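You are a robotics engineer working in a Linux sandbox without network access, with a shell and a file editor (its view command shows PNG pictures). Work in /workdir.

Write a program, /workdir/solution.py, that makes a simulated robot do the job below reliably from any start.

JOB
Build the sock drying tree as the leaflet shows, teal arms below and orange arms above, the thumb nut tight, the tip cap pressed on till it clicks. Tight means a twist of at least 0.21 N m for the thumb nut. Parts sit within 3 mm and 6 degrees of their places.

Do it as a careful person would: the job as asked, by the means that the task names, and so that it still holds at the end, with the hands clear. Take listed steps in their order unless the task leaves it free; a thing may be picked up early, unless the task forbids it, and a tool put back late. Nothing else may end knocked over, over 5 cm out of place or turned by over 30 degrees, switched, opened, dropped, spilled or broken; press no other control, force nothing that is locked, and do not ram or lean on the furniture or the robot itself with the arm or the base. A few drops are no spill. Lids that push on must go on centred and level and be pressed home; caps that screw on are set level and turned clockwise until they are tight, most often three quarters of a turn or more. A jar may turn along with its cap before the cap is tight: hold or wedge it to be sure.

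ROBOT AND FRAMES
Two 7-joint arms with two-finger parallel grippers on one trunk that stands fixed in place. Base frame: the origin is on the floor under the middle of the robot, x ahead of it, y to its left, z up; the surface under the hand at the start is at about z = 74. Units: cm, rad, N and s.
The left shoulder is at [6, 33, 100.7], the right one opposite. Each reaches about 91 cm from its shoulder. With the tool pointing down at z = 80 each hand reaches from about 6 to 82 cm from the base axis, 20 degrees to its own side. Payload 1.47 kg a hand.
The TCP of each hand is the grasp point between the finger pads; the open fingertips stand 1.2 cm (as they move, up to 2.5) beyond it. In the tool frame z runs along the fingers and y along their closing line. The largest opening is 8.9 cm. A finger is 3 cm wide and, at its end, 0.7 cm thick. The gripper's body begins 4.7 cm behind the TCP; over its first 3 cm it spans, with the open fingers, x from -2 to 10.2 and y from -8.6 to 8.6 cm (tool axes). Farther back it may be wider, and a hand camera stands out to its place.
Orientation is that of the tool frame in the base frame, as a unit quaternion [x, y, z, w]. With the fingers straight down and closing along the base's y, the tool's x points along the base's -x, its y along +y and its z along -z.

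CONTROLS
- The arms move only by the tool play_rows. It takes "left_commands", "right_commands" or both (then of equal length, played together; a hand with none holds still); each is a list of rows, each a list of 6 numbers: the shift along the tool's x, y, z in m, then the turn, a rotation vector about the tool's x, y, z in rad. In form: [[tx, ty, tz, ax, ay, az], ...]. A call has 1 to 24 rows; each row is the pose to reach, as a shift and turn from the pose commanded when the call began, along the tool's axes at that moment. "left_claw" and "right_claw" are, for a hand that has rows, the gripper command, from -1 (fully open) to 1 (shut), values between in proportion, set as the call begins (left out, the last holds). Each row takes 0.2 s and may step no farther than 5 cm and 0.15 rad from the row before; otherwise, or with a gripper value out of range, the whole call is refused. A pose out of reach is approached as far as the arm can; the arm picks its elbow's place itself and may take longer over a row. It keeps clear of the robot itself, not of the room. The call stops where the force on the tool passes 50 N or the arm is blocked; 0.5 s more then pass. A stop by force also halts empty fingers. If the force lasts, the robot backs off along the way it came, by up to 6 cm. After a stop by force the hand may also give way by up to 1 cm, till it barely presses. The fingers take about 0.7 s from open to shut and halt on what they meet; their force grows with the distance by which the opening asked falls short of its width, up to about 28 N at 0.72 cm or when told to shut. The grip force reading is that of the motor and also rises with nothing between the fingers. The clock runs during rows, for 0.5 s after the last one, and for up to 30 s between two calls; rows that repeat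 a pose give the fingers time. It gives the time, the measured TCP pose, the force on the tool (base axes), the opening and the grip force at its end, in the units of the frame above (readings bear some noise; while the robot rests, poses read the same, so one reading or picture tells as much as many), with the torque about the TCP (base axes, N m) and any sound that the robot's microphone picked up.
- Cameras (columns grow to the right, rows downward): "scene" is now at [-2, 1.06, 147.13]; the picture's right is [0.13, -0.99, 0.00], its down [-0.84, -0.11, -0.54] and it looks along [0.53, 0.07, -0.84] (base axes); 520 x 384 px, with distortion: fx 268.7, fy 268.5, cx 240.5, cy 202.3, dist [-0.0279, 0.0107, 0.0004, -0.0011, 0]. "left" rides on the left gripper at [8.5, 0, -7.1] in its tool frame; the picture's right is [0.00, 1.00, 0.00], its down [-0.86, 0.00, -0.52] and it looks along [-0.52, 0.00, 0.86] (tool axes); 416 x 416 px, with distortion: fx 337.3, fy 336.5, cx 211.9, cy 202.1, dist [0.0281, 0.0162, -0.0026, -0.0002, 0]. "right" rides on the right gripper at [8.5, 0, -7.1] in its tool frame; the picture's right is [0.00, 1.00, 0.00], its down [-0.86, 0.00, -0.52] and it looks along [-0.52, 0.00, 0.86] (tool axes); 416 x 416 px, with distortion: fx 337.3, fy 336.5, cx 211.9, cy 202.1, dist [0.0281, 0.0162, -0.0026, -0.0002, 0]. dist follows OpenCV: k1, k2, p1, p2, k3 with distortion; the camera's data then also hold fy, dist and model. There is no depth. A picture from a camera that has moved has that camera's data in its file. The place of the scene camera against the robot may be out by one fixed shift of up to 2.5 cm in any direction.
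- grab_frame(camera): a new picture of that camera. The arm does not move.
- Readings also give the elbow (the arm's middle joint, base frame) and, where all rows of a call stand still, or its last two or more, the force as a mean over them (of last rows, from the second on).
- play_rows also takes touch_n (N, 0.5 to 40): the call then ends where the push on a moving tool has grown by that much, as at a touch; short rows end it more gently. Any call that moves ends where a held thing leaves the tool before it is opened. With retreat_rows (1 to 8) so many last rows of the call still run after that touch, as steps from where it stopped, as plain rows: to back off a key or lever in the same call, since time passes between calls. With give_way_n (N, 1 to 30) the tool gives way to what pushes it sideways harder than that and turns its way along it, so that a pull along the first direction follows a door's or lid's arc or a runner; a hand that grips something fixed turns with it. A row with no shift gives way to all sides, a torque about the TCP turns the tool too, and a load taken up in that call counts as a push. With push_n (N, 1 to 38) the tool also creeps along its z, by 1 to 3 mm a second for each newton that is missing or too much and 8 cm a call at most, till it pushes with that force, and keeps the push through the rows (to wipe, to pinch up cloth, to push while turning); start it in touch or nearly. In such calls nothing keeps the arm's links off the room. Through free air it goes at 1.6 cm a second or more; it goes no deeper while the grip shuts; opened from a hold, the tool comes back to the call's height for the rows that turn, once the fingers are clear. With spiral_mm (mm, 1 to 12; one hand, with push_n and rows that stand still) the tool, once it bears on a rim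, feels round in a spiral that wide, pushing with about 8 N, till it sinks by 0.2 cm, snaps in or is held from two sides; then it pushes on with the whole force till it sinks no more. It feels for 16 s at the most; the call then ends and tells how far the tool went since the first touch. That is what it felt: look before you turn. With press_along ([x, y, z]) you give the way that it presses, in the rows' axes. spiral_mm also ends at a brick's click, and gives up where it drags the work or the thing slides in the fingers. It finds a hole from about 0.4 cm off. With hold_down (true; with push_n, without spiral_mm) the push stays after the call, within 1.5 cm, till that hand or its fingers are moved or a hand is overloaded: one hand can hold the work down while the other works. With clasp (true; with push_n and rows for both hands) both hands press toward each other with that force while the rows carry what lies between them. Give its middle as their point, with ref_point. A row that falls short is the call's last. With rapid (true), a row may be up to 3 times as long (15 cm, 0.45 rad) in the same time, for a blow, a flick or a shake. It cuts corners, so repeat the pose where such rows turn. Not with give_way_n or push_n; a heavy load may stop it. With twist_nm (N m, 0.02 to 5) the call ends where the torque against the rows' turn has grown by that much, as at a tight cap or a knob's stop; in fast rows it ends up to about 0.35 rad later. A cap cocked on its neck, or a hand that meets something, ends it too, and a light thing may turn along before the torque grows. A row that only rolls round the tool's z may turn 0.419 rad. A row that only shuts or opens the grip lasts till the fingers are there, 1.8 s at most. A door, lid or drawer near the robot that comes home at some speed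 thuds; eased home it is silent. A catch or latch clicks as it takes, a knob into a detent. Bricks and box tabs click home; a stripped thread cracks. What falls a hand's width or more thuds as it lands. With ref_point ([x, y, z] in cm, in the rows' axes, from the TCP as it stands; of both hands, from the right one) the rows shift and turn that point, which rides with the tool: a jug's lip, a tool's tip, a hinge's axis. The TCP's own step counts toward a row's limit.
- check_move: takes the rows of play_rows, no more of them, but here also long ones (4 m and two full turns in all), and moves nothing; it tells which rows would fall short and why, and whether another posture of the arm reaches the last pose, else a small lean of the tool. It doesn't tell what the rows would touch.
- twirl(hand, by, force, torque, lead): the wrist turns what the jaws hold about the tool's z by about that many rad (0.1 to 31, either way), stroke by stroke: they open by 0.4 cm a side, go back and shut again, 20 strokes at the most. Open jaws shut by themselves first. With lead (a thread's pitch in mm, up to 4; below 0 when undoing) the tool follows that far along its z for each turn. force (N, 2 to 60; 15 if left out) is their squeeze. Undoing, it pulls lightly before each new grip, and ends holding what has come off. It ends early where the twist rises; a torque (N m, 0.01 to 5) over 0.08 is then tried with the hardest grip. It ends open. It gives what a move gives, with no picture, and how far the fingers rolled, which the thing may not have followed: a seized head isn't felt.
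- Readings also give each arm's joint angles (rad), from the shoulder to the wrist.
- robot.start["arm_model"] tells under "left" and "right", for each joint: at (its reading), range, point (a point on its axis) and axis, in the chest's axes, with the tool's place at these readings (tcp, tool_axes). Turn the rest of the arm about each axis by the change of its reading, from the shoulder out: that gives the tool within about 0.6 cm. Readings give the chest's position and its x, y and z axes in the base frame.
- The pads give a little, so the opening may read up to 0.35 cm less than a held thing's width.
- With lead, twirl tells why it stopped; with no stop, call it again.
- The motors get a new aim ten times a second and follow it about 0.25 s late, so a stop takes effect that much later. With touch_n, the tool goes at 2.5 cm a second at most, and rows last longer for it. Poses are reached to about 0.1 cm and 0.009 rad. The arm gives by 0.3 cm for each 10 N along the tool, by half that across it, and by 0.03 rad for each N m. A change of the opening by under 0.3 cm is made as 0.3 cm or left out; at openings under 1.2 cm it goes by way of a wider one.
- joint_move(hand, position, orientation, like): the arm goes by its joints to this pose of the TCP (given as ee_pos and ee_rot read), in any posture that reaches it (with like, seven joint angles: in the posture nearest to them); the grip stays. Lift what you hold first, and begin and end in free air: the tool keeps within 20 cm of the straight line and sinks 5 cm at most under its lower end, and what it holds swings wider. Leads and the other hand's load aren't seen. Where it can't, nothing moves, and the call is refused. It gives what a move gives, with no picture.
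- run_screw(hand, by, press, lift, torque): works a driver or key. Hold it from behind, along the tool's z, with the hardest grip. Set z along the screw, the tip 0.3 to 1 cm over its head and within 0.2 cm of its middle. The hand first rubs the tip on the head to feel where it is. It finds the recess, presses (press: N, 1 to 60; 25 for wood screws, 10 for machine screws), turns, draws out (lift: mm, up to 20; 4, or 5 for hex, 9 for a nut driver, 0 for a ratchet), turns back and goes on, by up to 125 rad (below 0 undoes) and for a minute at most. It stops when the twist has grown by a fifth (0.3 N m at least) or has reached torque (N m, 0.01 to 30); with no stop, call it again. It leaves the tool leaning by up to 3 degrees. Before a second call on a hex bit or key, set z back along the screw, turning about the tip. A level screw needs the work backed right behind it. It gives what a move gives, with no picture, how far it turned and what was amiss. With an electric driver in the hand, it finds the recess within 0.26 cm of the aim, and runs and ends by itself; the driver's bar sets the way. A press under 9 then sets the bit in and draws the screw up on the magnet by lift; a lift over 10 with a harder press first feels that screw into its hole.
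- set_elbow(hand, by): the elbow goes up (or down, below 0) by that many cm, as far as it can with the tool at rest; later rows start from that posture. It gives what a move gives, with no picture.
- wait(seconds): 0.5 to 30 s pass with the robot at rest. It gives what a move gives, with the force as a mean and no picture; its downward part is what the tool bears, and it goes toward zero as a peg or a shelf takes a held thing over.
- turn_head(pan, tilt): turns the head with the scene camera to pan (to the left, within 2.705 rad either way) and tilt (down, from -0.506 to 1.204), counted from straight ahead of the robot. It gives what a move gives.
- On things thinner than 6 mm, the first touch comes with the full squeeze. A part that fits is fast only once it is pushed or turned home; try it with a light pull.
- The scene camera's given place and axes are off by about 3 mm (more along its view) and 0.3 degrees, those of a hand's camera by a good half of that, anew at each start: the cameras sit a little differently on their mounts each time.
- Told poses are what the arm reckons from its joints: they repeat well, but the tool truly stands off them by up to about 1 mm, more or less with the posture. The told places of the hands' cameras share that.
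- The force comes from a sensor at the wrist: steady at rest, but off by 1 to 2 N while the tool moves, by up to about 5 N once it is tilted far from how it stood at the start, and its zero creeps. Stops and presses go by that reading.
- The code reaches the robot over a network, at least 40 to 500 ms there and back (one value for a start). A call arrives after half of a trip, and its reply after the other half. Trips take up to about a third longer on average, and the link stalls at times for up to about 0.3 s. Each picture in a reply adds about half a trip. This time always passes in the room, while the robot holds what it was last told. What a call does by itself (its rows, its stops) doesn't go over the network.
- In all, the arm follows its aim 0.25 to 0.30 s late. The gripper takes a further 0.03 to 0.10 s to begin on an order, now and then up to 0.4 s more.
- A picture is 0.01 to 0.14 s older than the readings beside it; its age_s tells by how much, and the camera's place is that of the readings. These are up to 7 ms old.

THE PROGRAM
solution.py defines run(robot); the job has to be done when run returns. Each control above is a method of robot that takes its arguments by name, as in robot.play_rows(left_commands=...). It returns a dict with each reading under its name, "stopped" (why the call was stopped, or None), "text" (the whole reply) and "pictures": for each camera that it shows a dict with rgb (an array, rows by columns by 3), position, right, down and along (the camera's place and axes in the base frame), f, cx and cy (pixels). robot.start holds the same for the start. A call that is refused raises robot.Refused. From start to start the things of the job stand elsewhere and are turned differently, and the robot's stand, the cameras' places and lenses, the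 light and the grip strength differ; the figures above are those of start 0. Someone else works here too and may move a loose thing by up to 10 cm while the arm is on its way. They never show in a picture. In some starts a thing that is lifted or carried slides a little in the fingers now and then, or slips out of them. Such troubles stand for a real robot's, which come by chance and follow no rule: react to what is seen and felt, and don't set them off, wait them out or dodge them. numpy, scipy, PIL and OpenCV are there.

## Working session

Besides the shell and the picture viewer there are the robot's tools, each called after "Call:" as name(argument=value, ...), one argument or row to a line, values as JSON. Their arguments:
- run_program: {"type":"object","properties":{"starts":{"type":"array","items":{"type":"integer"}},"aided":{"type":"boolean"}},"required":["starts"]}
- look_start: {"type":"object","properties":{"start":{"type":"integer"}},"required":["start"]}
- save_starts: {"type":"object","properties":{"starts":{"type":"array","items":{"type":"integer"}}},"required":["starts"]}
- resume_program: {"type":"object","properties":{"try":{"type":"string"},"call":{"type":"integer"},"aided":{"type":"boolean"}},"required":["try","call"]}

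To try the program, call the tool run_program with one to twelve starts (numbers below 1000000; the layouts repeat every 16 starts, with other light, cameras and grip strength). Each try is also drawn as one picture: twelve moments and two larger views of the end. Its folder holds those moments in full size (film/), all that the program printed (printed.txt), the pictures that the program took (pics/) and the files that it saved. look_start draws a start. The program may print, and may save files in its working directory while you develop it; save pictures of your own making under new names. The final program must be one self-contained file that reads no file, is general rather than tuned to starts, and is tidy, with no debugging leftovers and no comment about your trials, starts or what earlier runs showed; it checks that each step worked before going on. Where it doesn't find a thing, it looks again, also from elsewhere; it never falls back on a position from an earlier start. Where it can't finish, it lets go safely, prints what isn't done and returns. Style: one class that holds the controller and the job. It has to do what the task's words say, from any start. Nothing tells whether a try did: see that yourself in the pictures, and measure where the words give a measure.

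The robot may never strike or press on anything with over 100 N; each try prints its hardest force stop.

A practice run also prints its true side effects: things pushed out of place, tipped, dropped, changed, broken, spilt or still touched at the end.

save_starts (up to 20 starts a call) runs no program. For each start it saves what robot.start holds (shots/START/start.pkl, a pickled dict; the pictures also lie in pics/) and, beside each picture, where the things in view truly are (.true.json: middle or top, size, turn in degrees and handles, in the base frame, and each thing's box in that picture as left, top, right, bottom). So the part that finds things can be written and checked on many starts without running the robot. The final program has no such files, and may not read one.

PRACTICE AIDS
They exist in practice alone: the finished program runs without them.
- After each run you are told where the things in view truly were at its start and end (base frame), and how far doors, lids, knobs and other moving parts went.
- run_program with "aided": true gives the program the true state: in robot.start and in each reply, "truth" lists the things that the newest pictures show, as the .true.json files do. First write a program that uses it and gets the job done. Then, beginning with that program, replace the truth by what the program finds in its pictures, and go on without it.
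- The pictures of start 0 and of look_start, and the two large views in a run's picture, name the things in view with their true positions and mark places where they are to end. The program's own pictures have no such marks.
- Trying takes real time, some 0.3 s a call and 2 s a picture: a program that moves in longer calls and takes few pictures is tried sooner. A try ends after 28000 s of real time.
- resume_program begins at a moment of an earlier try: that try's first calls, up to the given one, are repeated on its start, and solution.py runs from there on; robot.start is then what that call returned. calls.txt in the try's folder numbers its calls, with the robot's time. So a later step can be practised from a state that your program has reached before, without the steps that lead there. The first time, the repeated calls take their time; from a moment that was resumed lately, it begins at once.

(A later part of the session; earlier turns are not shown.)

```bash
cd /workdir && mkdir -p v && python3 -c "
import pickle,cv2,numpy as np,json
ims=[]
for s in range(16):
    d=pickle.load(open(f'shots/{s}/start.pkl','rb'))
    ims.append(d['pictures']['scene']['rgb'][:,:,::-1])
    print(s,d['pictures']['scene']['position'],d['head pan, tilt'],d['left_ee_pos'],d['right_ee_pos'],d['chest position'])
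for k in range(4):
    a=[cv2.resize(i,None,fx=1.8,fy=1.8,interpolation=cv2.INTER_CUBIC) for i in ims[4*k:4*k+4]]
    cv2.imwrite(f'v/sc{k}.png',np.vstack([np.hstack(a[:2]),np.hstack(a[2:])]))
for s in range(16):
    t=json.load(open(f'shots/{s}/pics/000_scene.true.json'))
    print('---',s)
    for x in t['things']: print('  ',x['name'],x['centre'],x['size'],x['yaw'],x['tilt'],x['foot_top_z'])
"
```

```text
0 [ -2.     1.06 147.13] [0.129, 1.005] [41.98, 19.36, 102.9] [37.74, -10.4, 106.5] [0.01, -0.01, 100.69]
1 [-3.2400e+00  4.0000e-02  1.4602e+02] [0.007, 1.152] [35.24, 17.05, 110.18] [38.63, -6.64, 110.13] [-0.0, 0.01, 100.72]
2 [ -1.94   1.19 147.2 ] [0.143, 0.997] [42.63, 32.11, 106.83] [43.91, -14.84, 103.36] [-0.01, 0.0, 100.7]
3 [ -1.79   1.13 147.35] [0.134, 0.979] [40.19, 22.93, 108.04] [44.41, -12.91, 102.0] [-0.01, 0.01, 100.7]
4 [ -1.48   0.5  147.62] [0.058, 0.948] [42.05, 19.33, 103.95] [42.62, -18.2, 103.19] [0.01, 0.01, 100.71]
5 [-1.4500e+00  8.0000e-02  1.4762e+02] [0.009, 0.948] [41.77, 19.96, 103.06] [44.19, -13.86, 101.19] [-0.0, 0.0, 100.69]
6 [ -2.42  -0.21 146.68] [-0.026, 1.061] [38.63, 25.6, 109.0] [38.79, -5.33, 106.89] [0.0, 0.0, 100.7]
7 [ -1.8    1.04 147.32] [0.124, 0.983] [41.95, 34.48, 102.42] [38.52, -7.11, 107.4] [-0.01, 0.0, 100.7]
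8 [ -2.23   1.32 146.95] [0.164, 1.028] [47.13, 24.23, 101.22] [44.3, -13.37, 100.94] [0.0, -0.0, 100.68]
9 [ -1.34   0.22 147.75] [0.026, 0.932] [35.03, 17.46, 110.94] [42.86, -24.16, 103.95] [0.0, -0.01, 100.71]
10 [ -2.27   0.46 146.82] [0.058, 1.044] [39.12, 24.75, 106.52] [44.8, -11.65, 102.38] [-0.02, -0.0, 100.68]
11 [ -1.5    1.52 147.72] [0.173, 0.937] [37.89, 26.65, 107.28] [45.19, -9.86, 103.94] [-0.0, -0.0, 100.7]
12 [ -1.64   0.61 147.45] [0.072, 0.969] [41.14, 21.21, 105.39] [38.07, -9.18, 108.39] [0.01, 0.0, 100.7]
13 [ -2.06  -0.55 147.02] [-0.066, 1.019] [38.23, 8.56, 108.07] [37.3, -32.37, 107.73] [0.01, -0.01, 100.7]
14 [ -1.57   0.77 147.52] [0.089, 0.958] [40.23, 22.93, 109.58] [42.93, -17.26, 104.97] [-0.0, -0.03, 100.69]
15 [ -2.02  -0.28 147.04] [-0.035, 1.016] [39.06, 24.71, 108.46] [45.06, -10.69, 103.39] [0.01, -0.01, 100.69]
--- 0
   long spacer [50.8, 15.0, 78.9] [2.8, 2.8, 7.5] -136.0 0 [75.2, 82.7]
   teal hub [53.6, 40.8, 76.0] [5.8, 5.8, 1.6] 71.0 0 [75.2, 76.8]
   teal clip arm [31.3, 30.1, 77.3] [12.9, 1.0, 3.5] -108.0 4 [75.1, 79.5]
   teal clip arm [36.8, 28.3, 77.5] [12.9, 1.0, 3.5] 90.0 0 [75.8, 79.3]
   teal clip arm [43.7, 43.5, 76.6] [12.9, 1.0, 3.5] 117.0 11 [73.7, 79.5]
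   teal clip arm [45.8, 28.3, 77.5] [12.9, 1.0, 3.5] 90.0 0 [75.8, 79.3]
   lock disc [54.3, 27.7, 76.3] [5.6, 5.6, 0.6] -90.0 0 [76.0, 76.6]
   short spacer [57.1, 2.9, 77.7] [2.8, 2.8, 5.0] -9.0 0 [75.2, 80.2]
   orange hub [57.5, -37.7, 75.5] [5.6, 5.6, 1.6] 155.0 15 [73.8, 77.2]
   orange clip arm [32.3, -20.3, 77.5] [9.9, 1.0, 3.5] -90.0 0 [75.8, 79.3]
   orange clip arm [36.5, -16.7, 77.4] [9.9, 1.0, 3.5] -75.0 15 [74.5, 80.4]
   orange clip arm [38.8, -32.5, 76.9] [9.9, 1.0, 3.5] -148.0 0 [75.2, 78.7]
   orange clip arm [43.0, -23.4, 77.2] [9.9, 1.0, 3.5] -113.0 18 [74.0, 80.3]
   lock disc [54.3, -21.3, 76.3] [5.6, 5.6, 0.6] -90.0 0 [76.0, 76.6]
   thumb nut [32.1, 17.7, 75.9] [3.0, 3.0, 1.4] 95.0 0 [75.2, 76.6]
   yellow tip cap [32.2, 8.2, 76.2] [2.0, 2.0, 2.1] 22.0 0 [75.2, 77.3]
--- 1
   long spacer [57.7, 17.5, 75.4] [2.8, 2.8, 7.5] 91.0 90 [73.6, 77.1]
   teal hub [53.4, 49.2, 75.5] [5.8, 5.8, 1.6] 172.0 15 [73.9, 77.1]
   teal clip arm [27.3, 33.3, 77.5] [12.9, 1.0, 3.5] 90.0 0 [75.8, 79.3]
   teal clip arm [31.8, 33.3, 77.5] [12.9, 1.0, 3.5] 90.0 0 [75.8, 79.3]
   teal clip arm [36.3, 33.3, 77.5] [12.9, 1.0, 3.5] 90.0 0 [75.8, 79.3]
   teal clip arm [44.4, 37.6, 76.9] [12.9, 1.0, 3.5] 91.0 0 [75.2, 78.7]
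   lock disc [49.3, 32.7, 76.3] [5.6, 5.6, 0.6] -90.0 0 [76.0, 76.6]
   short spacer [46.0, -5.6, 77.7] [2.8, 2.8, 5.0] 6.0 0 [75.2, 80.2]
   orange hub [30.7, -25.8, 76.0] [5.6, 5.6, 1.6] -24.0 0 [75.2, 76.8]
   orange clip arm [27.3, -15.4, 77.5] [9.9, 1.0, 3.5] -90.0 0 [75.8, 79.3]
   orange clip arm [38.5, -16.1, 76.9] [9.9, 1.0, 3.5] -26.0 0 [75.2, 78.7]
   orange clip arm [48.8, -34.4, 75.7] [9.9, 1.0, 3.5] 59.0 0 [74.0, 77.5]
   orange clip arm [48.3, -24.4, 76.9] [9.9, 1.0, 3.5] 137.0 0 [75.2, 78.7]
   lock disc [49.3, -16.3, 76.3] [5.6, 5.6, 0.6] -90.0 0 [76.0, 76.6]
   thumb nut [30.9, -6.3, 75.9] [3.0, 3.0, 1.4] 50.0 0 [75.2, 76.6]
   yellow tip cap [40.0, -8.3, 76.2] [2.0, 2.0, 2.1] 135.0 0 [75.2, 77.3]
--- 2
   long spacer [56.6, 21.6, 78.9] [2.8, 2.8, 7.5] 131.0 0 [75.2, 82.7]
   teal hub [55.2, 46.3, 76.0] [5.8, 5.8, 1.6] 123.0 0 [75.2, 76.8]
   teal clip arm [37.3, 33.3, 77.5] [12.9, 1.0, 3.5] 90.0 0 [75.8, 79.3]
   teal clip arm [41.8, 33.3, 77.5] [12.9, 1.0, 3.5] 90.0 0 [75.8, 79.3]
   teal clip arm [46.3, 33.3, 77.5] [12.9, 1.0, 3.5] 90.0 0 [75.8, 79.3]
   teal clip arm [42.5, 45.6, 76.9] [12.9, 1.0, 3.5] -139.0 0 [75.2, 78.7]
   lock disc [59.3, 32.7, 76.3] [5.6, 5.6, 0.6] -90.0 0 [76.0, 76.6]
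   short spacer [60.7, -4.8, 77.7] [2.8, 2.8, 5.0] -117.0 0 [75.2, 80.2]
   orange hub [51.3, -27.2, 76.0] [5.6, 5.6, 1.6] 87.0 0 [75.2, 76.8]
   orange clip arm [37.3, -15.3, 77.5] [9.9, 1.0, 3.5] -90.0 0 [75.8, 79.3]
   orange clip arm [49.3, -14.0, 77.4] [9.9, 1.0, 3.5] -94.0 7 [75.0, 79.7]
   orange clip arm [61.5, -34.0, 75.7] [9.9, 1.0, 3.5] -6.0 0 [74.0, 77.5]
   orange clip arm [35.2, -24.3, 76.8] [9.9, 1.0, 3.5] 161.0 20 [73.4, 80.1]
   lock disc [59.3, -16.3, 76.3] [5.6, 5.6, 0.6] -90.0 0 [76.0, 76.6]
   thumb nut [37.9, 4.8, 75.9] [3.0, 3.0, 1.4] -145.0 0 [75.2, 76.6]
   yellow tip cap [48.6, -6.7, 76.2] [2.0, 2.0, 2.1] -168.0 0 [75.2, 77.3]
--- 3
   long spacer [61.1, 5.4, 77.7] [2.8, 2.8, 7.5] -167.0 0 [74.0, 81.5]
   teal hub [35.3, 45.1, 76.0] [5.8, 5.8, 1.6] 27.0 0 [75.2, 76.8]
   teal clip arm [32.3, 33.3, 77.5] [12.9, 1.0, 3.5] 90.0 0 [75.8, 79.3]
   teal clip arm [36.8, 33.3, 77.5] [12.9, 1.0, 3.5] 90.0 0 [75.8, 79.3]
   teal clip arm [51.5, 48.0, 76.6] [12.9, 1.0, 3.5] 107.0 11 [73.7, 79.5]
   teal clip arm [45.8, 33.3, 77.5] [12.9, 1.0, 3.5] 90.0 0 [75.8, 79.3]
   lock disc [54.3, 32.7, 76.3] [5.6, 5.6, 0.6] -90.0 0 [76.0, 76.6]
   short spacer [51.8, -7.3, 77.7] [2.8, 2.8, 5.0] 126.0 0 [75.2, 80.2]
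   orange hub [54.0, -29.1, 76.0] [5.6, 5.6, 1.6] -111.0 0 [75.2, 76.8]
   orange clip arm [34.9, -26.2, 76.9] [9.9, 1.0, 3.5] 41.0 0 [75.2, 78.7]
   orange clip arm [34.1, -18.6, 76.9] [9.9, 1.0, 3.5] -177.0 0 [75.2, 78.7]
   orange clip arm [47.0, -22.3, 76.9] [9.9, 1.0, 3.5] 0.0 0 [75.2, 78.7]
   orange clip arm [45.8, -15.4, 77.5] [9.9, 1.0, 3.5] -90.0 0 [75.8, 79.3]
   lock disc [54.3, -16.3, 76.3] [5.6, 5.6, 0.6] -90.0 0 [76.0, 76.6]
   thumb nut [42.8, -3.3, 75.9] [3.0, 3.0, 1.4] 170.0 0 [75.2, 76.6]
   yellow tip cap [30.9, 13.0, 76.2] [2.0, 2.0, 2.1] 49.0 0 [75.2, 77.3]
--- 4
   long spacer [66.2, -7.1, 77.7] [2.8, 2.8, 7.5] -31.0 0 [74.0, 81.5]
   teal hub [47.1, 37.5, 75.9] [5.8, 5.8, 1.6] -82.0 24 [73.9, 78.0]
   teal clip arm [37.3, 23.3, 77.5] [12.9, 1.0, 3.5] 90.0 0 [75.8, 79.3]
   teal clip arm [41.8, 23.3, 77.5] [12.9, 1.0, 3.5] 90.0 0 [75.8, 79.3]
   teal clip arm [46.3, 23.3, 77.5] [12.9, 1.0, 3.5] 90.0 0 [75.8, 79.3]
   teal clip arm [50.8, 23.3, 77.5] [12.9, 1.0, 3.5] 90.0 0 [75.8, 79.3]
   lock disc [59.3, 22.7, 76.3] [5.6, 5.6, 0.6] -90.0 0 [76.0, 76.6]
   short spacer [66.9, 0.4, 76.5] [2.8, 2.8, 5.0] -127.0 0 [74.0, 79.0]
   orange hub [55.8, -36.2, 76.0] [5.6, 5.6, 1.6] -149.0 0 [75.2, 76.8]
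   orange clip arm [37.3, -25.3, 77.5] [9.9, 1.0, 3.5] -90.0 0 [75.8, 79.3]
   orange clip arm [41.8, -25.3, 77.5] [9.9, 1.0, 3.5] -90.0 0 [75.8, 79.3]
   orange clip arm [46.3, -25.3, 77.5] [9.9, 1.0, 3.5] -90.0 0 [75.8, 79.3]
   orange clip arm [50.8, -25.3, 77.5] [9.9, 1.0, 3.5] -90.0 0 [75.8, 79.3]
   lock disc [59.3, -26.3, 76.3] [5.6, 5.6, 0.6] -90.0 0 [76.0, 76.6]
   thumb nut [35.2, -3.5, 75.9] [3.0, 3.0, 1.4] -6.0 0 [75.2, 76.6]
   yellow tip cap [35.0, 5.0, 76.2] [2.0, 2.0, 2.1] 171.0 0 [75.2, 77.3]
--- 5
   long spacer [62.4, 14.0, 78.9] [2.8, 2.8, 7.5] -177.0 0 [75.2, 82.7]
   teal hub [60.6, 36.2, 76.0] [5.8, 5.8, 1.6] 23.0 0 [75.2, 76.8]
   teal clip arm [37.3, 23.3, 77.5] [12.9, 1.0, 3.5] 90.0 0 [75.8, 79.3]
   teal clip arm [47.8, 39.0, 76.6] [12.9, 1.0, 3.5] 72.0 11 [73.7, 79.5]
   teal clip arm [46.3, 23.3, 77.5] [12.9, 1.0, 3.5] 90.0 0 [75.8, 79.3]
   teal clip arm [50.8, 23.3, 77.5] [12.9, 1.0, 3.5] 90.0 0 [75.8, 79.3]
   lock disc [59.3, 22.7, 76.3] [5.6, 5.6, 0.6] -90.0 0 [76.0, 76.6]
   short spacer [68.7, 4.9, 75.4] [2.8, 2.8, 5.0] 96.0 90 [73.9, 76.9]
   orange hub [60.5, -43.5, 75.4] [5.6, 5.6, 1.6] 175.0 13 [74.0, 76.9]
   orange clip arm [37.3, -25.3, 77.5] [9.9, 1.0, 3.5] -90.0 0 [75.8, 79.3]
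   orange clip arm [46.7, -36.2, 76.9] [9.9, 1.0, 3.5] -87.0 0 [75.2, 78.7]
   orange clip arm [46.7, -21.2, 77.2] [9.9, 1.0, 3.5] -74.0 19 [74.0, 80.4]
   orange clip arm [52.0, -31.2, 77.4] [9.9, 1.0, 3.5] -75.0 8 [75.0, 79.8]
   lock disc [59.3, -26.3, 76.3] [5.6, 5.6, 0.6] -90.0 0 [76.0, 76.6]
   thumb nut [35.5, 7.3, 75.9] [3.0, 3.0, 1.4] 17.0 0 [75.2, 76.6]
   yellow tip cap [37.3, -6.6, 76.2] [2.0, 2.0, 2.1] 69.0 0 [75.2, 77.3]
--- 6
   long spacer [53.4, 20.9, 78.9] [2.8, 2.8, 7.5] 151.0 0 [75.2, 82.7]
   teal hub [49.6, 40.0, 76.0] [5.8, 5.8, 1.6] -93.0 0 [75.2, 76.8]
   teal clip arm [26.7, 34.0, 77.6] [12.9, 1.0, 3.5] -80.0 4 [75.4, 79.7]
   teal clip arm [37.7, 37.8, 76.9] [12.9, 1.0, 3.5] -179.0 0 [75.2, 78.7]
   teal clip arm [36.3, 28.3, 77.5] [12.9, 1.0, 3.5] 90.0 0 [75.8, 79.3]
   teal clip arm [40.8, 28.3, 77.5] [12.9, 1.0, 3.5] 90.0 0 [75.8, 79.3]
   lock disc [49.3, 27.7, 76.3] [5.6, 5.6, 0.6] -90.0 0 [76.0, 76.6]
   short spacer [58.2, 0.3, 75.4] [2.8, 2.8, 5.0] 96.0 90 [73.6, 77.1]
   orange hub [54.8, -35.6, 75.7] [5.6, 5.6, 1.6] -124.0 19 [73.7, 77.7]
   orange clip arm [27.3, -20.4, 77.5] [9.9, 1.0, 3.5] -90.0 0 [75.8, 79.3]
   orange clip arm [31.8, -20.4, 77.5] [9.9, 1.0, 3.5] -90.0 0 [75.8, 79.3]
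   orange clip arm [27.6, -31.1, 76.9] [9.9, 1.0, 3.5] -150.0 0 [75.2, 78.7]
   orange clip arm [44.6, -18.5, 76.9] [9.9, 1.0, 3.5] -90.0 0 [75.2, 78.7]
   lock disc [49.3, -21.3, 76.3] [5.6, 5.6, 0.6] -90.0 0 [76.0, 76.6]
   thumb nut [26.8, 8.4, 75.9] [3.0, 3.0, 1.4] 153.0 0 [75.2, 76.6]
   yellow tip cap [21.5, 22.2, 75.0] [2.0, 2.0, 2.1] -107.0 90 [73.6, 76.4]
--- 7
   long spacer [60.6, 29.0, 77.7] [2.8, 2.8, 7.5] -81.0 0 [74.0, 81.5]
   teal hub [50.5, 49.5, 75.5] [5.8, 5.8, 1.6] 93.0 14 [74.0, 77.0]
   teal clip arm [62.1, 44.0, 75.1] [12.9, 1.0, 3.5] 48.0 86 [73.8, 76.3]
   teal clip arm [36.8, 33.3, 77.5] [12.9, 1.0, 3.5] 90.0 0 [75.8, 79.3]
   teal clip arm [41.3, 33.3, 77.5] [12.9, 1.0, 3.5] 90.0 0 [75.8, 79.3]
   teal clip arm [45.8, 33.3, 77.5] [12.9, 1.0, 3.5] 90.0 0 [75.8, 79.3]
   lock disc [54.3, 32.7, 76.3] [5.6, 5.6, 0.6] -90.0 0 [76.0, 76.6]
   short spacer [58.2, 5.3, 77.7] [2.8, 2.8, 5.0] -159.0 0 [75.2, 80.2]
   orange hub [61.1, -32.6, 74.8] [5.6, 5.6, 1.6] -77.0 0 [74.0, 75.6]
   orange clip arm [36.7, -17.3, 77.5] [9.9, 1.0, 3.5] 70.0 0 [75.8, 79.3]
   orange clip arm [44.4, -28.8, 76.9] [9.9, 1.0, 3.5] 74.0 0 [75.2, 78.7]
   orange clip arm [60.9, -13.5, 75.7] [9.9, 1.0, 3.5] -101.0 0 [74.0, 77.5]
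   orange clip arm [57.4, -25.9, 76.9] [9.9, 1.0, 3.5] 180.0 0 [75.2, 78.7]
   lock disc [54.3, -16.3, 76.3] [5.6, 5.6, 0.6] -90.0 0 [76.0, 76.6]
   thumb nut [28.0, 34.0, 75.5] [3.0, 3.0, 1.4] 132.0 37 [73.6, 77.3]
   yellow tip cap [30.3, 8.9, 76.2] [2.0, 2.0, 2.1] -51.0 0 [75.2, 77.3]
--- 8
   long spacer [56.0, 19.1, 77.7] [2.8, 2.8, 7.5] 140.0 0 [74.0, 81.5]
   teal hub [49.3, 36.7, 76.0] [5.8, 5.8, 1.6] -90.0 0 [75.2, 76.8]
   teal clip arm [55.8, 30.2, 75.7] [12.9, 1.0, 3.5] -102.0 0 [74.0, 77.5]
   teal clip arm [31.8, 28.3, 77.5] [12.9, 1.0, 3.5] 90.0 0 [75.8, 79.3]
   teal clip arm [37.5, 47.1, 74.5] [12.9, 1.0, 3.5] -169.0 88 [73.9, 75.0]
   teal clip arm [53.6, 45.0, 75.7] [12.9, 1.0, 3.5] -162.0 0 [74.0, 77.5]
   lock disc [49.3, 27.7, 76.3] [5.6, 5.6, 0.6] -90.0 0 [76.0, 76.6]
   short spacer [57.1, -6.4, 75.4] [2.8, 2.8, 5.0] 97.0 90 [73.8, 77.0]
   orange hub [56.2, -33.4, 75.5] [5.6, 5.6, 1.6] 119.0 14 [73.8, 77.1]
   orange clip arm [27.1, -21.5, 77.5] [9.9, 1.0, 3.5] 89.0 0 [75.8, 79.3]
   orange clip arm [31.8, -20.4, 77.5] [9.9, 1.0, 3.5] -90.0 0 [75.8, 79.3]
   orange clip arm [38.7, -33.3, 76.9] [9.9, 1.0, 3.5] 157.0 0 [75.2, 78.7]
   orange clip arm [35.2, -21.8, 77.5] [9.9, 1.0, 3.5] 77.0 0 [75.8, 79.3]
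   lock disc [49.3, -21.3, 76.3] [5.6, 5.6, 0.6] -90.0 0 [76.0, 76.6]
   thumb nut [30.3, 18.6, 75.9] [3.0, 3.0, 1.4] -17.0 0 [75.2, 76.6]
   yellow tip cap [24.2, -11.8, 76.2] [2.0, 2.0, 2.1] -123.0 0 [75.2, 77.3]
--- 9
   long spacer [67.3, -9.2, 77.7] [2.8, 2.8, 7.5] 179.0 0 [74.0, 81.5]
   teal hub [59.5, 40.4, 76.0] [5.8, 5.8, 1.6] -5.0 0 [75.2, 76.8]
   teal clip arm [37.8, 28.3, 77.5] [12.9, 1.0, 3.5] 111.0 0 [75.8, 79.3]
   teal clip arm [47.6, 41.1, 76.9] [12.9, 1.0, 3.5] 148.0 0 [75.2, 78.7]
   teal clip arm [65.4, 43.8, 75.7] [12.9, 1.0, 3.5] 90.0 0 [74.0, 77.5]
   teal clip arm [50.8, 28.3, 77.5] [12.9, 1.0, 3.5] 90.0 0 [75.8, 79.3]
   lock disc [59.3, 27.7, 76.3] [5.6, 5.6, 0.6] -90.0 0 [76.0, 76.6]
   short spacer [62.9, 11.9, 77.7] [2.8, 2.8, 5.0] -99.0 0 [75.2, 80.2]
   orange hub [61.4, -28.5, 76.0] [5.6, 5.6, 1.6] 8.0 0 [75.2, 76.8]
   orange clip arm [37.3, -20.3, 77.5] [9.9, 1.0, 3.5] -90.0 0 [75.8, 79.3]
   orange clip arm [41.8, -20.3, 77.5] [9.9, 1.0, 3.5] -90.0 0 [75.8, 79.3]
   orange clip arm [48.6, -28.0, 76.9] [9.9, 1.0, 3.5] 170.0 0 [75.2, 78.7]
   orange clip arm [60.9, -39.7, 75.7] [9.9, 1.0, 3.5] 5.0 0 [74.0, 77.5]
   lock disc [59.3, -21.3, 76.3] [5.6, 5.6, 0.6] -90.0 0 [76.0, 76.6]
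   thumb nut [35.6, -1.1, 75.9] [3.0, 3.0, 1.4] 120.0 0 [75.2, 76.6]
   yellow tip cap [40.7, -11.1, 76.2] [2.0, 2.0, 2.1] -76.0 0 [75.2, 77.3]
--- 10
   long spacer [55.4, 20.9, 77.7] [2.8, 2.8, 7.5] 79.0 0 [74.0, 81.5]
   teal hub [38.8, 41.3, 76.0] [5.8, 5.8, 1.6] 80.0 0 [75.2, 76.8]
   teal clip arm [27.3, 28.3, 77.5] [12.9, 1.0, 3.5] 90.0 0 [75.8, 79.3]
   teal clip arm [31.8, 28.3, 77.5] [12.9, 1.0, 3.5] 90.0 0 [75.8, 79.3]
   teal clip arm [52.2, 39.3, 76.9] [12.9, 1.0, 3.5] 99.0 0 [75.2, 78.7]
   teal clip arm [40.8, 28.3, 77.5] [12.9, 1.0, 3.5] 90.0 0 [75.8, 79.3]
   lock disc [49.3, 27.7, 76.3] [5.6, 5.6, 0.6] -90.0 0 [76.0, 76.6]
   short spacer [57.0, -2.0, 75.4] [2.8, 2.8, 5.0] 88.0 90 [73.6, 77.1]
   orange hub [45.0, -37.5, 75.6] [5.6, 5.6, 1.6] 171.0 16 [73.9, 77.2]
   orange clip arm [36.5, -19.8, 77.5] [9.9, 1.0, 3.5] -96.0 0 [75.8, 79.3]
   orange clip arm [56.5, -28.8, 75.7] [9.9, 1.0, 3.5] -106.0 0 [74.0, 77.5]
   orange clip arm [36.0, -35.3, 76.8] [9.9, 1.0, 3.5] -130.0 20 [73.4, 80.1]
   orange clip arm [27.3, -21.2, 77.5] [9.9, 1.0, 3.5] 93.0 0 [75.8, 79.3]
   lock disc [49.3, -21.3, 76.3] [5.6, 5.6, 0.6] -90.0 0 [76.0, 76.6]
   thumb nut [23.0, 0.0, 75.4] [3.0, 3.0, 1.4] 146.0 38 [73.6, 77.2]
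   yellow tip cap [28.4, 10.5, 76.2] [2.0, 2.0, 2.1] -122.0 0 [75.2, 77.3]
--- 11
   long spacer [62.2, 20.0, 78.9] [2.8, 2.8, 7.5] -2.0 0 [75.2, 82.7]
   teal hub [64.7, 44.2, 75.7] [5.8, 5.8, 1.6] 24.0 20 [73.7, 77.7]
   teal clip arm [37.3, 33.3, 77.5] [12.9, 1.0, 3.5] 90.0 0 [75.8, 79.3]
   teal clip arm [59.0, 51.2, 75.7] [12.9, 1.0, 3.5] -10.0 0 [74.0, 77.5]
   teal clip arm [43.0, 46.1, 76.9] [12.9, 1.0, 3.5] -161.0 0 [75.2, 78.7]
   teal clip arm [50.8, 33.3, 77.5] [12.9, 1.0, 3.5] 90.0 0 [75.8, 79.3]
   lock disc [59.3, 32.7, 76.3] [5.6, 5.6, 0.6] -90.0 0 [76.0, 76.6]
   short spacer [67.1, -5.3, 75.4] [2.8, 2.8, 5.0] -90.0 90 [73.4, 77.3]
   orange hub [64.2, -26.4, 75.9] [5.6, 5.6, 1.6] 12.0 24 [73.8, 78.0]
   orange clip arm [57.1, -33.2, 75.7] [9.9, 1.0, 3.5] 164.0 0 [74.0, 77.5]
   orange clip arm [41.8, -15.3, 77.5] [9.9, 1.0, 3.5] -90.0 0 [75.8, 79.3]
   orange clip arm [46.3, -15.3, 77.5] [9.9, 1.0, 3.5] -90.0 0 [75.8, 79.3]
   orange clip arm [45.5, -23.4, 76.9] [9.9, 1.0, 3.5] 14.0 0 [75.2, 78.7]
   lock disc [59.3, -16.3, 76.3] [5.6, 5.6, 0.6] -90.0 0 [76.0, 76.6]
   thumb nut [37.5, -5.8, 75.9] [3.0, 3.0, 1.4] 2.0 0 [75.2, 76.6]
   yellow tip cap [35.3, 9.6, 76.2] [2.0, 2.0, 2.1] 80.0 0 [75.2, 77.3]
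--- 12
   long spacer [60.7, 22.3, 77.7] [2.8, 2.8, 7.5] -52.0 0 [74.0, 81.5]
   teal hub [60.6, 47.3, 75.5] [5.8, 5.8, 1.6] 26.0 16 [73.8, 77.3]
   teal clip arm [31.3, 38.3, 77.5] [12.9, 1.0, 3.5] -87.0 7 [75.0, 80.0]
   teal clip arm [36.8, 33.3, 77.5] [12.9, 1.0, 3.5] 90.0 0 [75.8, 79.3]
   teal clip arm [41.3, 33.3, 77.5] [12.9, 1.0, 3.5] 90.0 0 [75.8, 79.3]
   teal clip arm [46.0, 43.3, 76.9] [12.9, 1.0, 3.5] -164.0 0 [75.2, 78.7]
   lock disc [54.3, 32.7, 76.3] [5.6, 5.6, 0.6] -90.0 0 [76.0, 76.6]
   short spacer [57.5, -5.9, 77.7] [2.8, 2.8, 5.0] 103.0 0 [75.2, 80.2]
   orange hub [44.9, -28.2, 76.0] [5.6, 5.6, 1.6] -130.0 0 [75.2, 76.8]
   orange clip arm [36.6, -28.4, 76.9] [9.9, 1.0, 3.5] 107.0 0 [75.2, 78.7]
   orange clip arm [31.7, -22.7, 77.3] [9.9, 1.0, 3.5] -91.0 6 [75.0, 79.5]
   orange clip arm [48.0, -18.4, 75.7] [9.9, 1.0, 3.5] -90.0 88 [75.1, 76.2]
   orange clip arm [61.9, -25.6, 75.7] [9.9, 1.0, 3.5] -41.0 0 [74.0, 77.5]
   lock disc [54.3, -16.3, 76.3] [5.6, 5.6, 0.6] -90.0 0 [76.0, 76.6]
   thumb nut [47.5, -7.0, 75.9] [3.0, 3.0, 1.4] -60.0 0 [75.2, 76.6]
   yellow tip cap [39.6, -5.3, 76.2] [2.0, 2.0, 2.1] 161.0 0 [75.2, 77.3]
--- 13
   long spacer [57.6, 4.6, 75.4] [2.8, 2.8, 7.5] 91.0 90 [73.5, 77.3]
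   teal hub [51.2, 33.1, 75.7] [5.8, 5.8, 1.6] 129.0 20 [73.6, 77.9]
   teal clip arm [27.3, 18.3, 77.5] [12.9, 1.0, 3.5] 90.0 0 [75.8, 79.3]
   teal clip arm [31.8, 18.3, 77.5] [12.9, 1.0, 3.5] 90.0 0 [75.8, 79.3]
   teal clip arm [38.0, 27.9, 77.3] [12.9, 1.0, 3.5] 89.0 4 [75.0, 79.5]
   teal clip arm [40.8, 18.3, 77.5] [12.9, 1.0, 3.5] 90.0 0 [75.8, 79.3]
   lock disc [49.3, 17.7, 76.3] [5.6, 5.6, 0.6] -90.0 0 [76.0, 76.6]
   short spacer [57.8, -4.0, 75.4] [2.8, 2.8, 5.0] -94.0 90 [73.4, 77.3]
   orange hub [56.8, -42.3, 75.4] [5.6, 5.6, 1.6] 100.0 12 [73.9, 76.8]
   orange clip arm [45.4, -48.7, 75.7] [9.9, 1.0, 3.5] -133.0 0 [74.0, 77.5]
   orange clip arm [27.0, -30.3, 77.5] [9.9, 1.0, 3.5] -67.0 0 [75.8, 79.3]
   orange clip arm [31.5, -38.2, 76.9] [9.9, 1.0, 3.5] -176.0 0 [75.2, 78.7]
   orange clip arm [40.3, -35.1, 77.5] [9.9, 1.0, 3.5] 102.0 3 [75.5, 79.5]
   lock disc [49.3, -31.3, 76.3] [5.6, 5.6, 0.6] -90.0 0 [76.0, 76.6]
   thumb nut [39.6, -19.2, 75.9] [3.0, 3.0, 1.4] 65.0 0 [75.2, 76.6]
   yellow tip cap [44.7, -22.6, 76.2] [2.0, 2.0, 2.1] -178.0 0 [75.2, 77.3]
--- 14
   long spacer [60.7, 11.2, 77.7] [2.8, 2.8, 7.5] 154.0 0 [74.0, 81.5]
   teal hub [46.8, 49.4, 75.5] [5.8, 5.8, 1.6] 173.0 14 [73.9, 77.0]
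   teal clip arm [32.3, 33.3, 77.5] [12.9, 1.0, 3.5] 90.0 0 [75.8, 79.3]
   teal clip arm [36.8, 33.3, 77.5] [12.9, 1.0, 3.5] 90.0 0 [75.8, 79.3]
   teal clip arm [44.4, 37.1, 77.3] [12.9, 1.0, 3.5] 133.0 9 [74.7, 79.8]
   teal clip arm [59.5, 49.7, 75.7] [12.9, 1.0, 3.5] 97.0 0 [74.0, 77.5]
   lock disc [54.3, 32.7, 76.3] [5.6, 5.6, 0.6] -90.0 0 [76.0, 76.6]
   short spacer [61.2, 3.5, 76.5] [2.8, 2.8, 5.0] -137.0 0 [74.0, 79.0]
   orange hub [58.3, -30.1, 76.0] [5.6, 5.6, 1.6] 70.0 0 [75.2, 76.8]
   orange clip arm [46.2, -31.6, 75.7] [9.9, 1.0, 3.5] -13.0 0 [74.0, 77.5]
   orange clip arm [36.8, -15.3, 77.5] [9.9, 1.0, 3.5] -90.0 0 [75.8, 79.3]
   orange clip arm [61.9, -13.5, 75.7] [9.9, 1.0, 3.5] -94.0 0 [74.0, 77.5]
   orange clip arm [45.1, -16.6, 77.5] [9.9, 1.0, 3.5] 80.0 0 [75.8, 79.3]
   lock disc [54.3, -16.3, 76.3] [5.6, 5.6, 0.6] -90.0 0 [76.0, 76.6]
   thumb nut [35.6, 22.7, 75.9] [3.0, 3.0, 1.4] 8.0 0 [75.2, 76.6]
   yellow tip cap [39.0, -3.5, 76.2] [2.0, 2.0, 2.1] 37.0 0 [75.2, 77.3]
--- 15
   long spacer [59.3, 26.9, 77.7] [2.8, 2.8, 7.5] 41.0 0 [74.0, 81.5]
   teal hub [53.2, 31.3, 76.0] [5.8, 5.8, 1.6] 0.0 0 [75.2, 76.8]
   teal clip arm [27.3, 23.3, 77.5] [12.9, 1.0, 3.5] 90.0 0 [75.8, 79.3]
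   teal clip arm [31.1, 32.3, 76.9] [12.9, 1.0, 3.5] 5.0 0 [75.2, 78.7]
   teal clip arm [36.3, 23.3, 77.5] [12.9, 1.0, 3.5] 90.0 0 [75.8, 79.3]
   teal clip arm [40.8, 23.3, 77.5] [12.9, 1.0, 3.5] 90.0 0 [75.8, 79.3]
   lock disc [49.3, 22.7, 76.3] [5.6, 5.6, 0.6] -90.0 0 [76.0, 76.6]
   short spacer [51.1, 1.0, 77.7] [2.8, 2.8, 5.0] -177.0 0 [75.2, 80.2]
   orange hub [57.5, -33.5, 74.8] [5.6, 5.6, 1.6] -97.0 0 [74.0, 75.6]
   orange clip arm [27.3, -25.4, 77.5] [9.9, 1.0, 3.5] -90.0 0 [75.8, 79.3]
   orange clip arm [40.2, -34.6, 76.9] [9.9, 1.0, 3.5] -167.0 0 [75.2, 78.7]
   orange clip arm [47.1, -42.6, 75.7] [9.9, 1.0, 3.5] -11.0 0 [74.0, 77.5]
   orange clip arm [40.8, -25.4, 77.5] [9.9, 1.0, 3.5] -90.0 0 [75.8, 79.3]
   lock disc [49.3, -26.3, 76.3] [5.6, 5.6, 0.6] -90.0 0 [76.0, 76.6]
   thumb nut [37.5, -16.6, 75.9] [3.0, 3.0, 1.4] 23.0 0 [75.2, 76.6]
   yellow tip cap [24.9, 3.8, 76.2] [2.0, 2.0, 2.1] -94.0 0 [75.2, 77.3]
```

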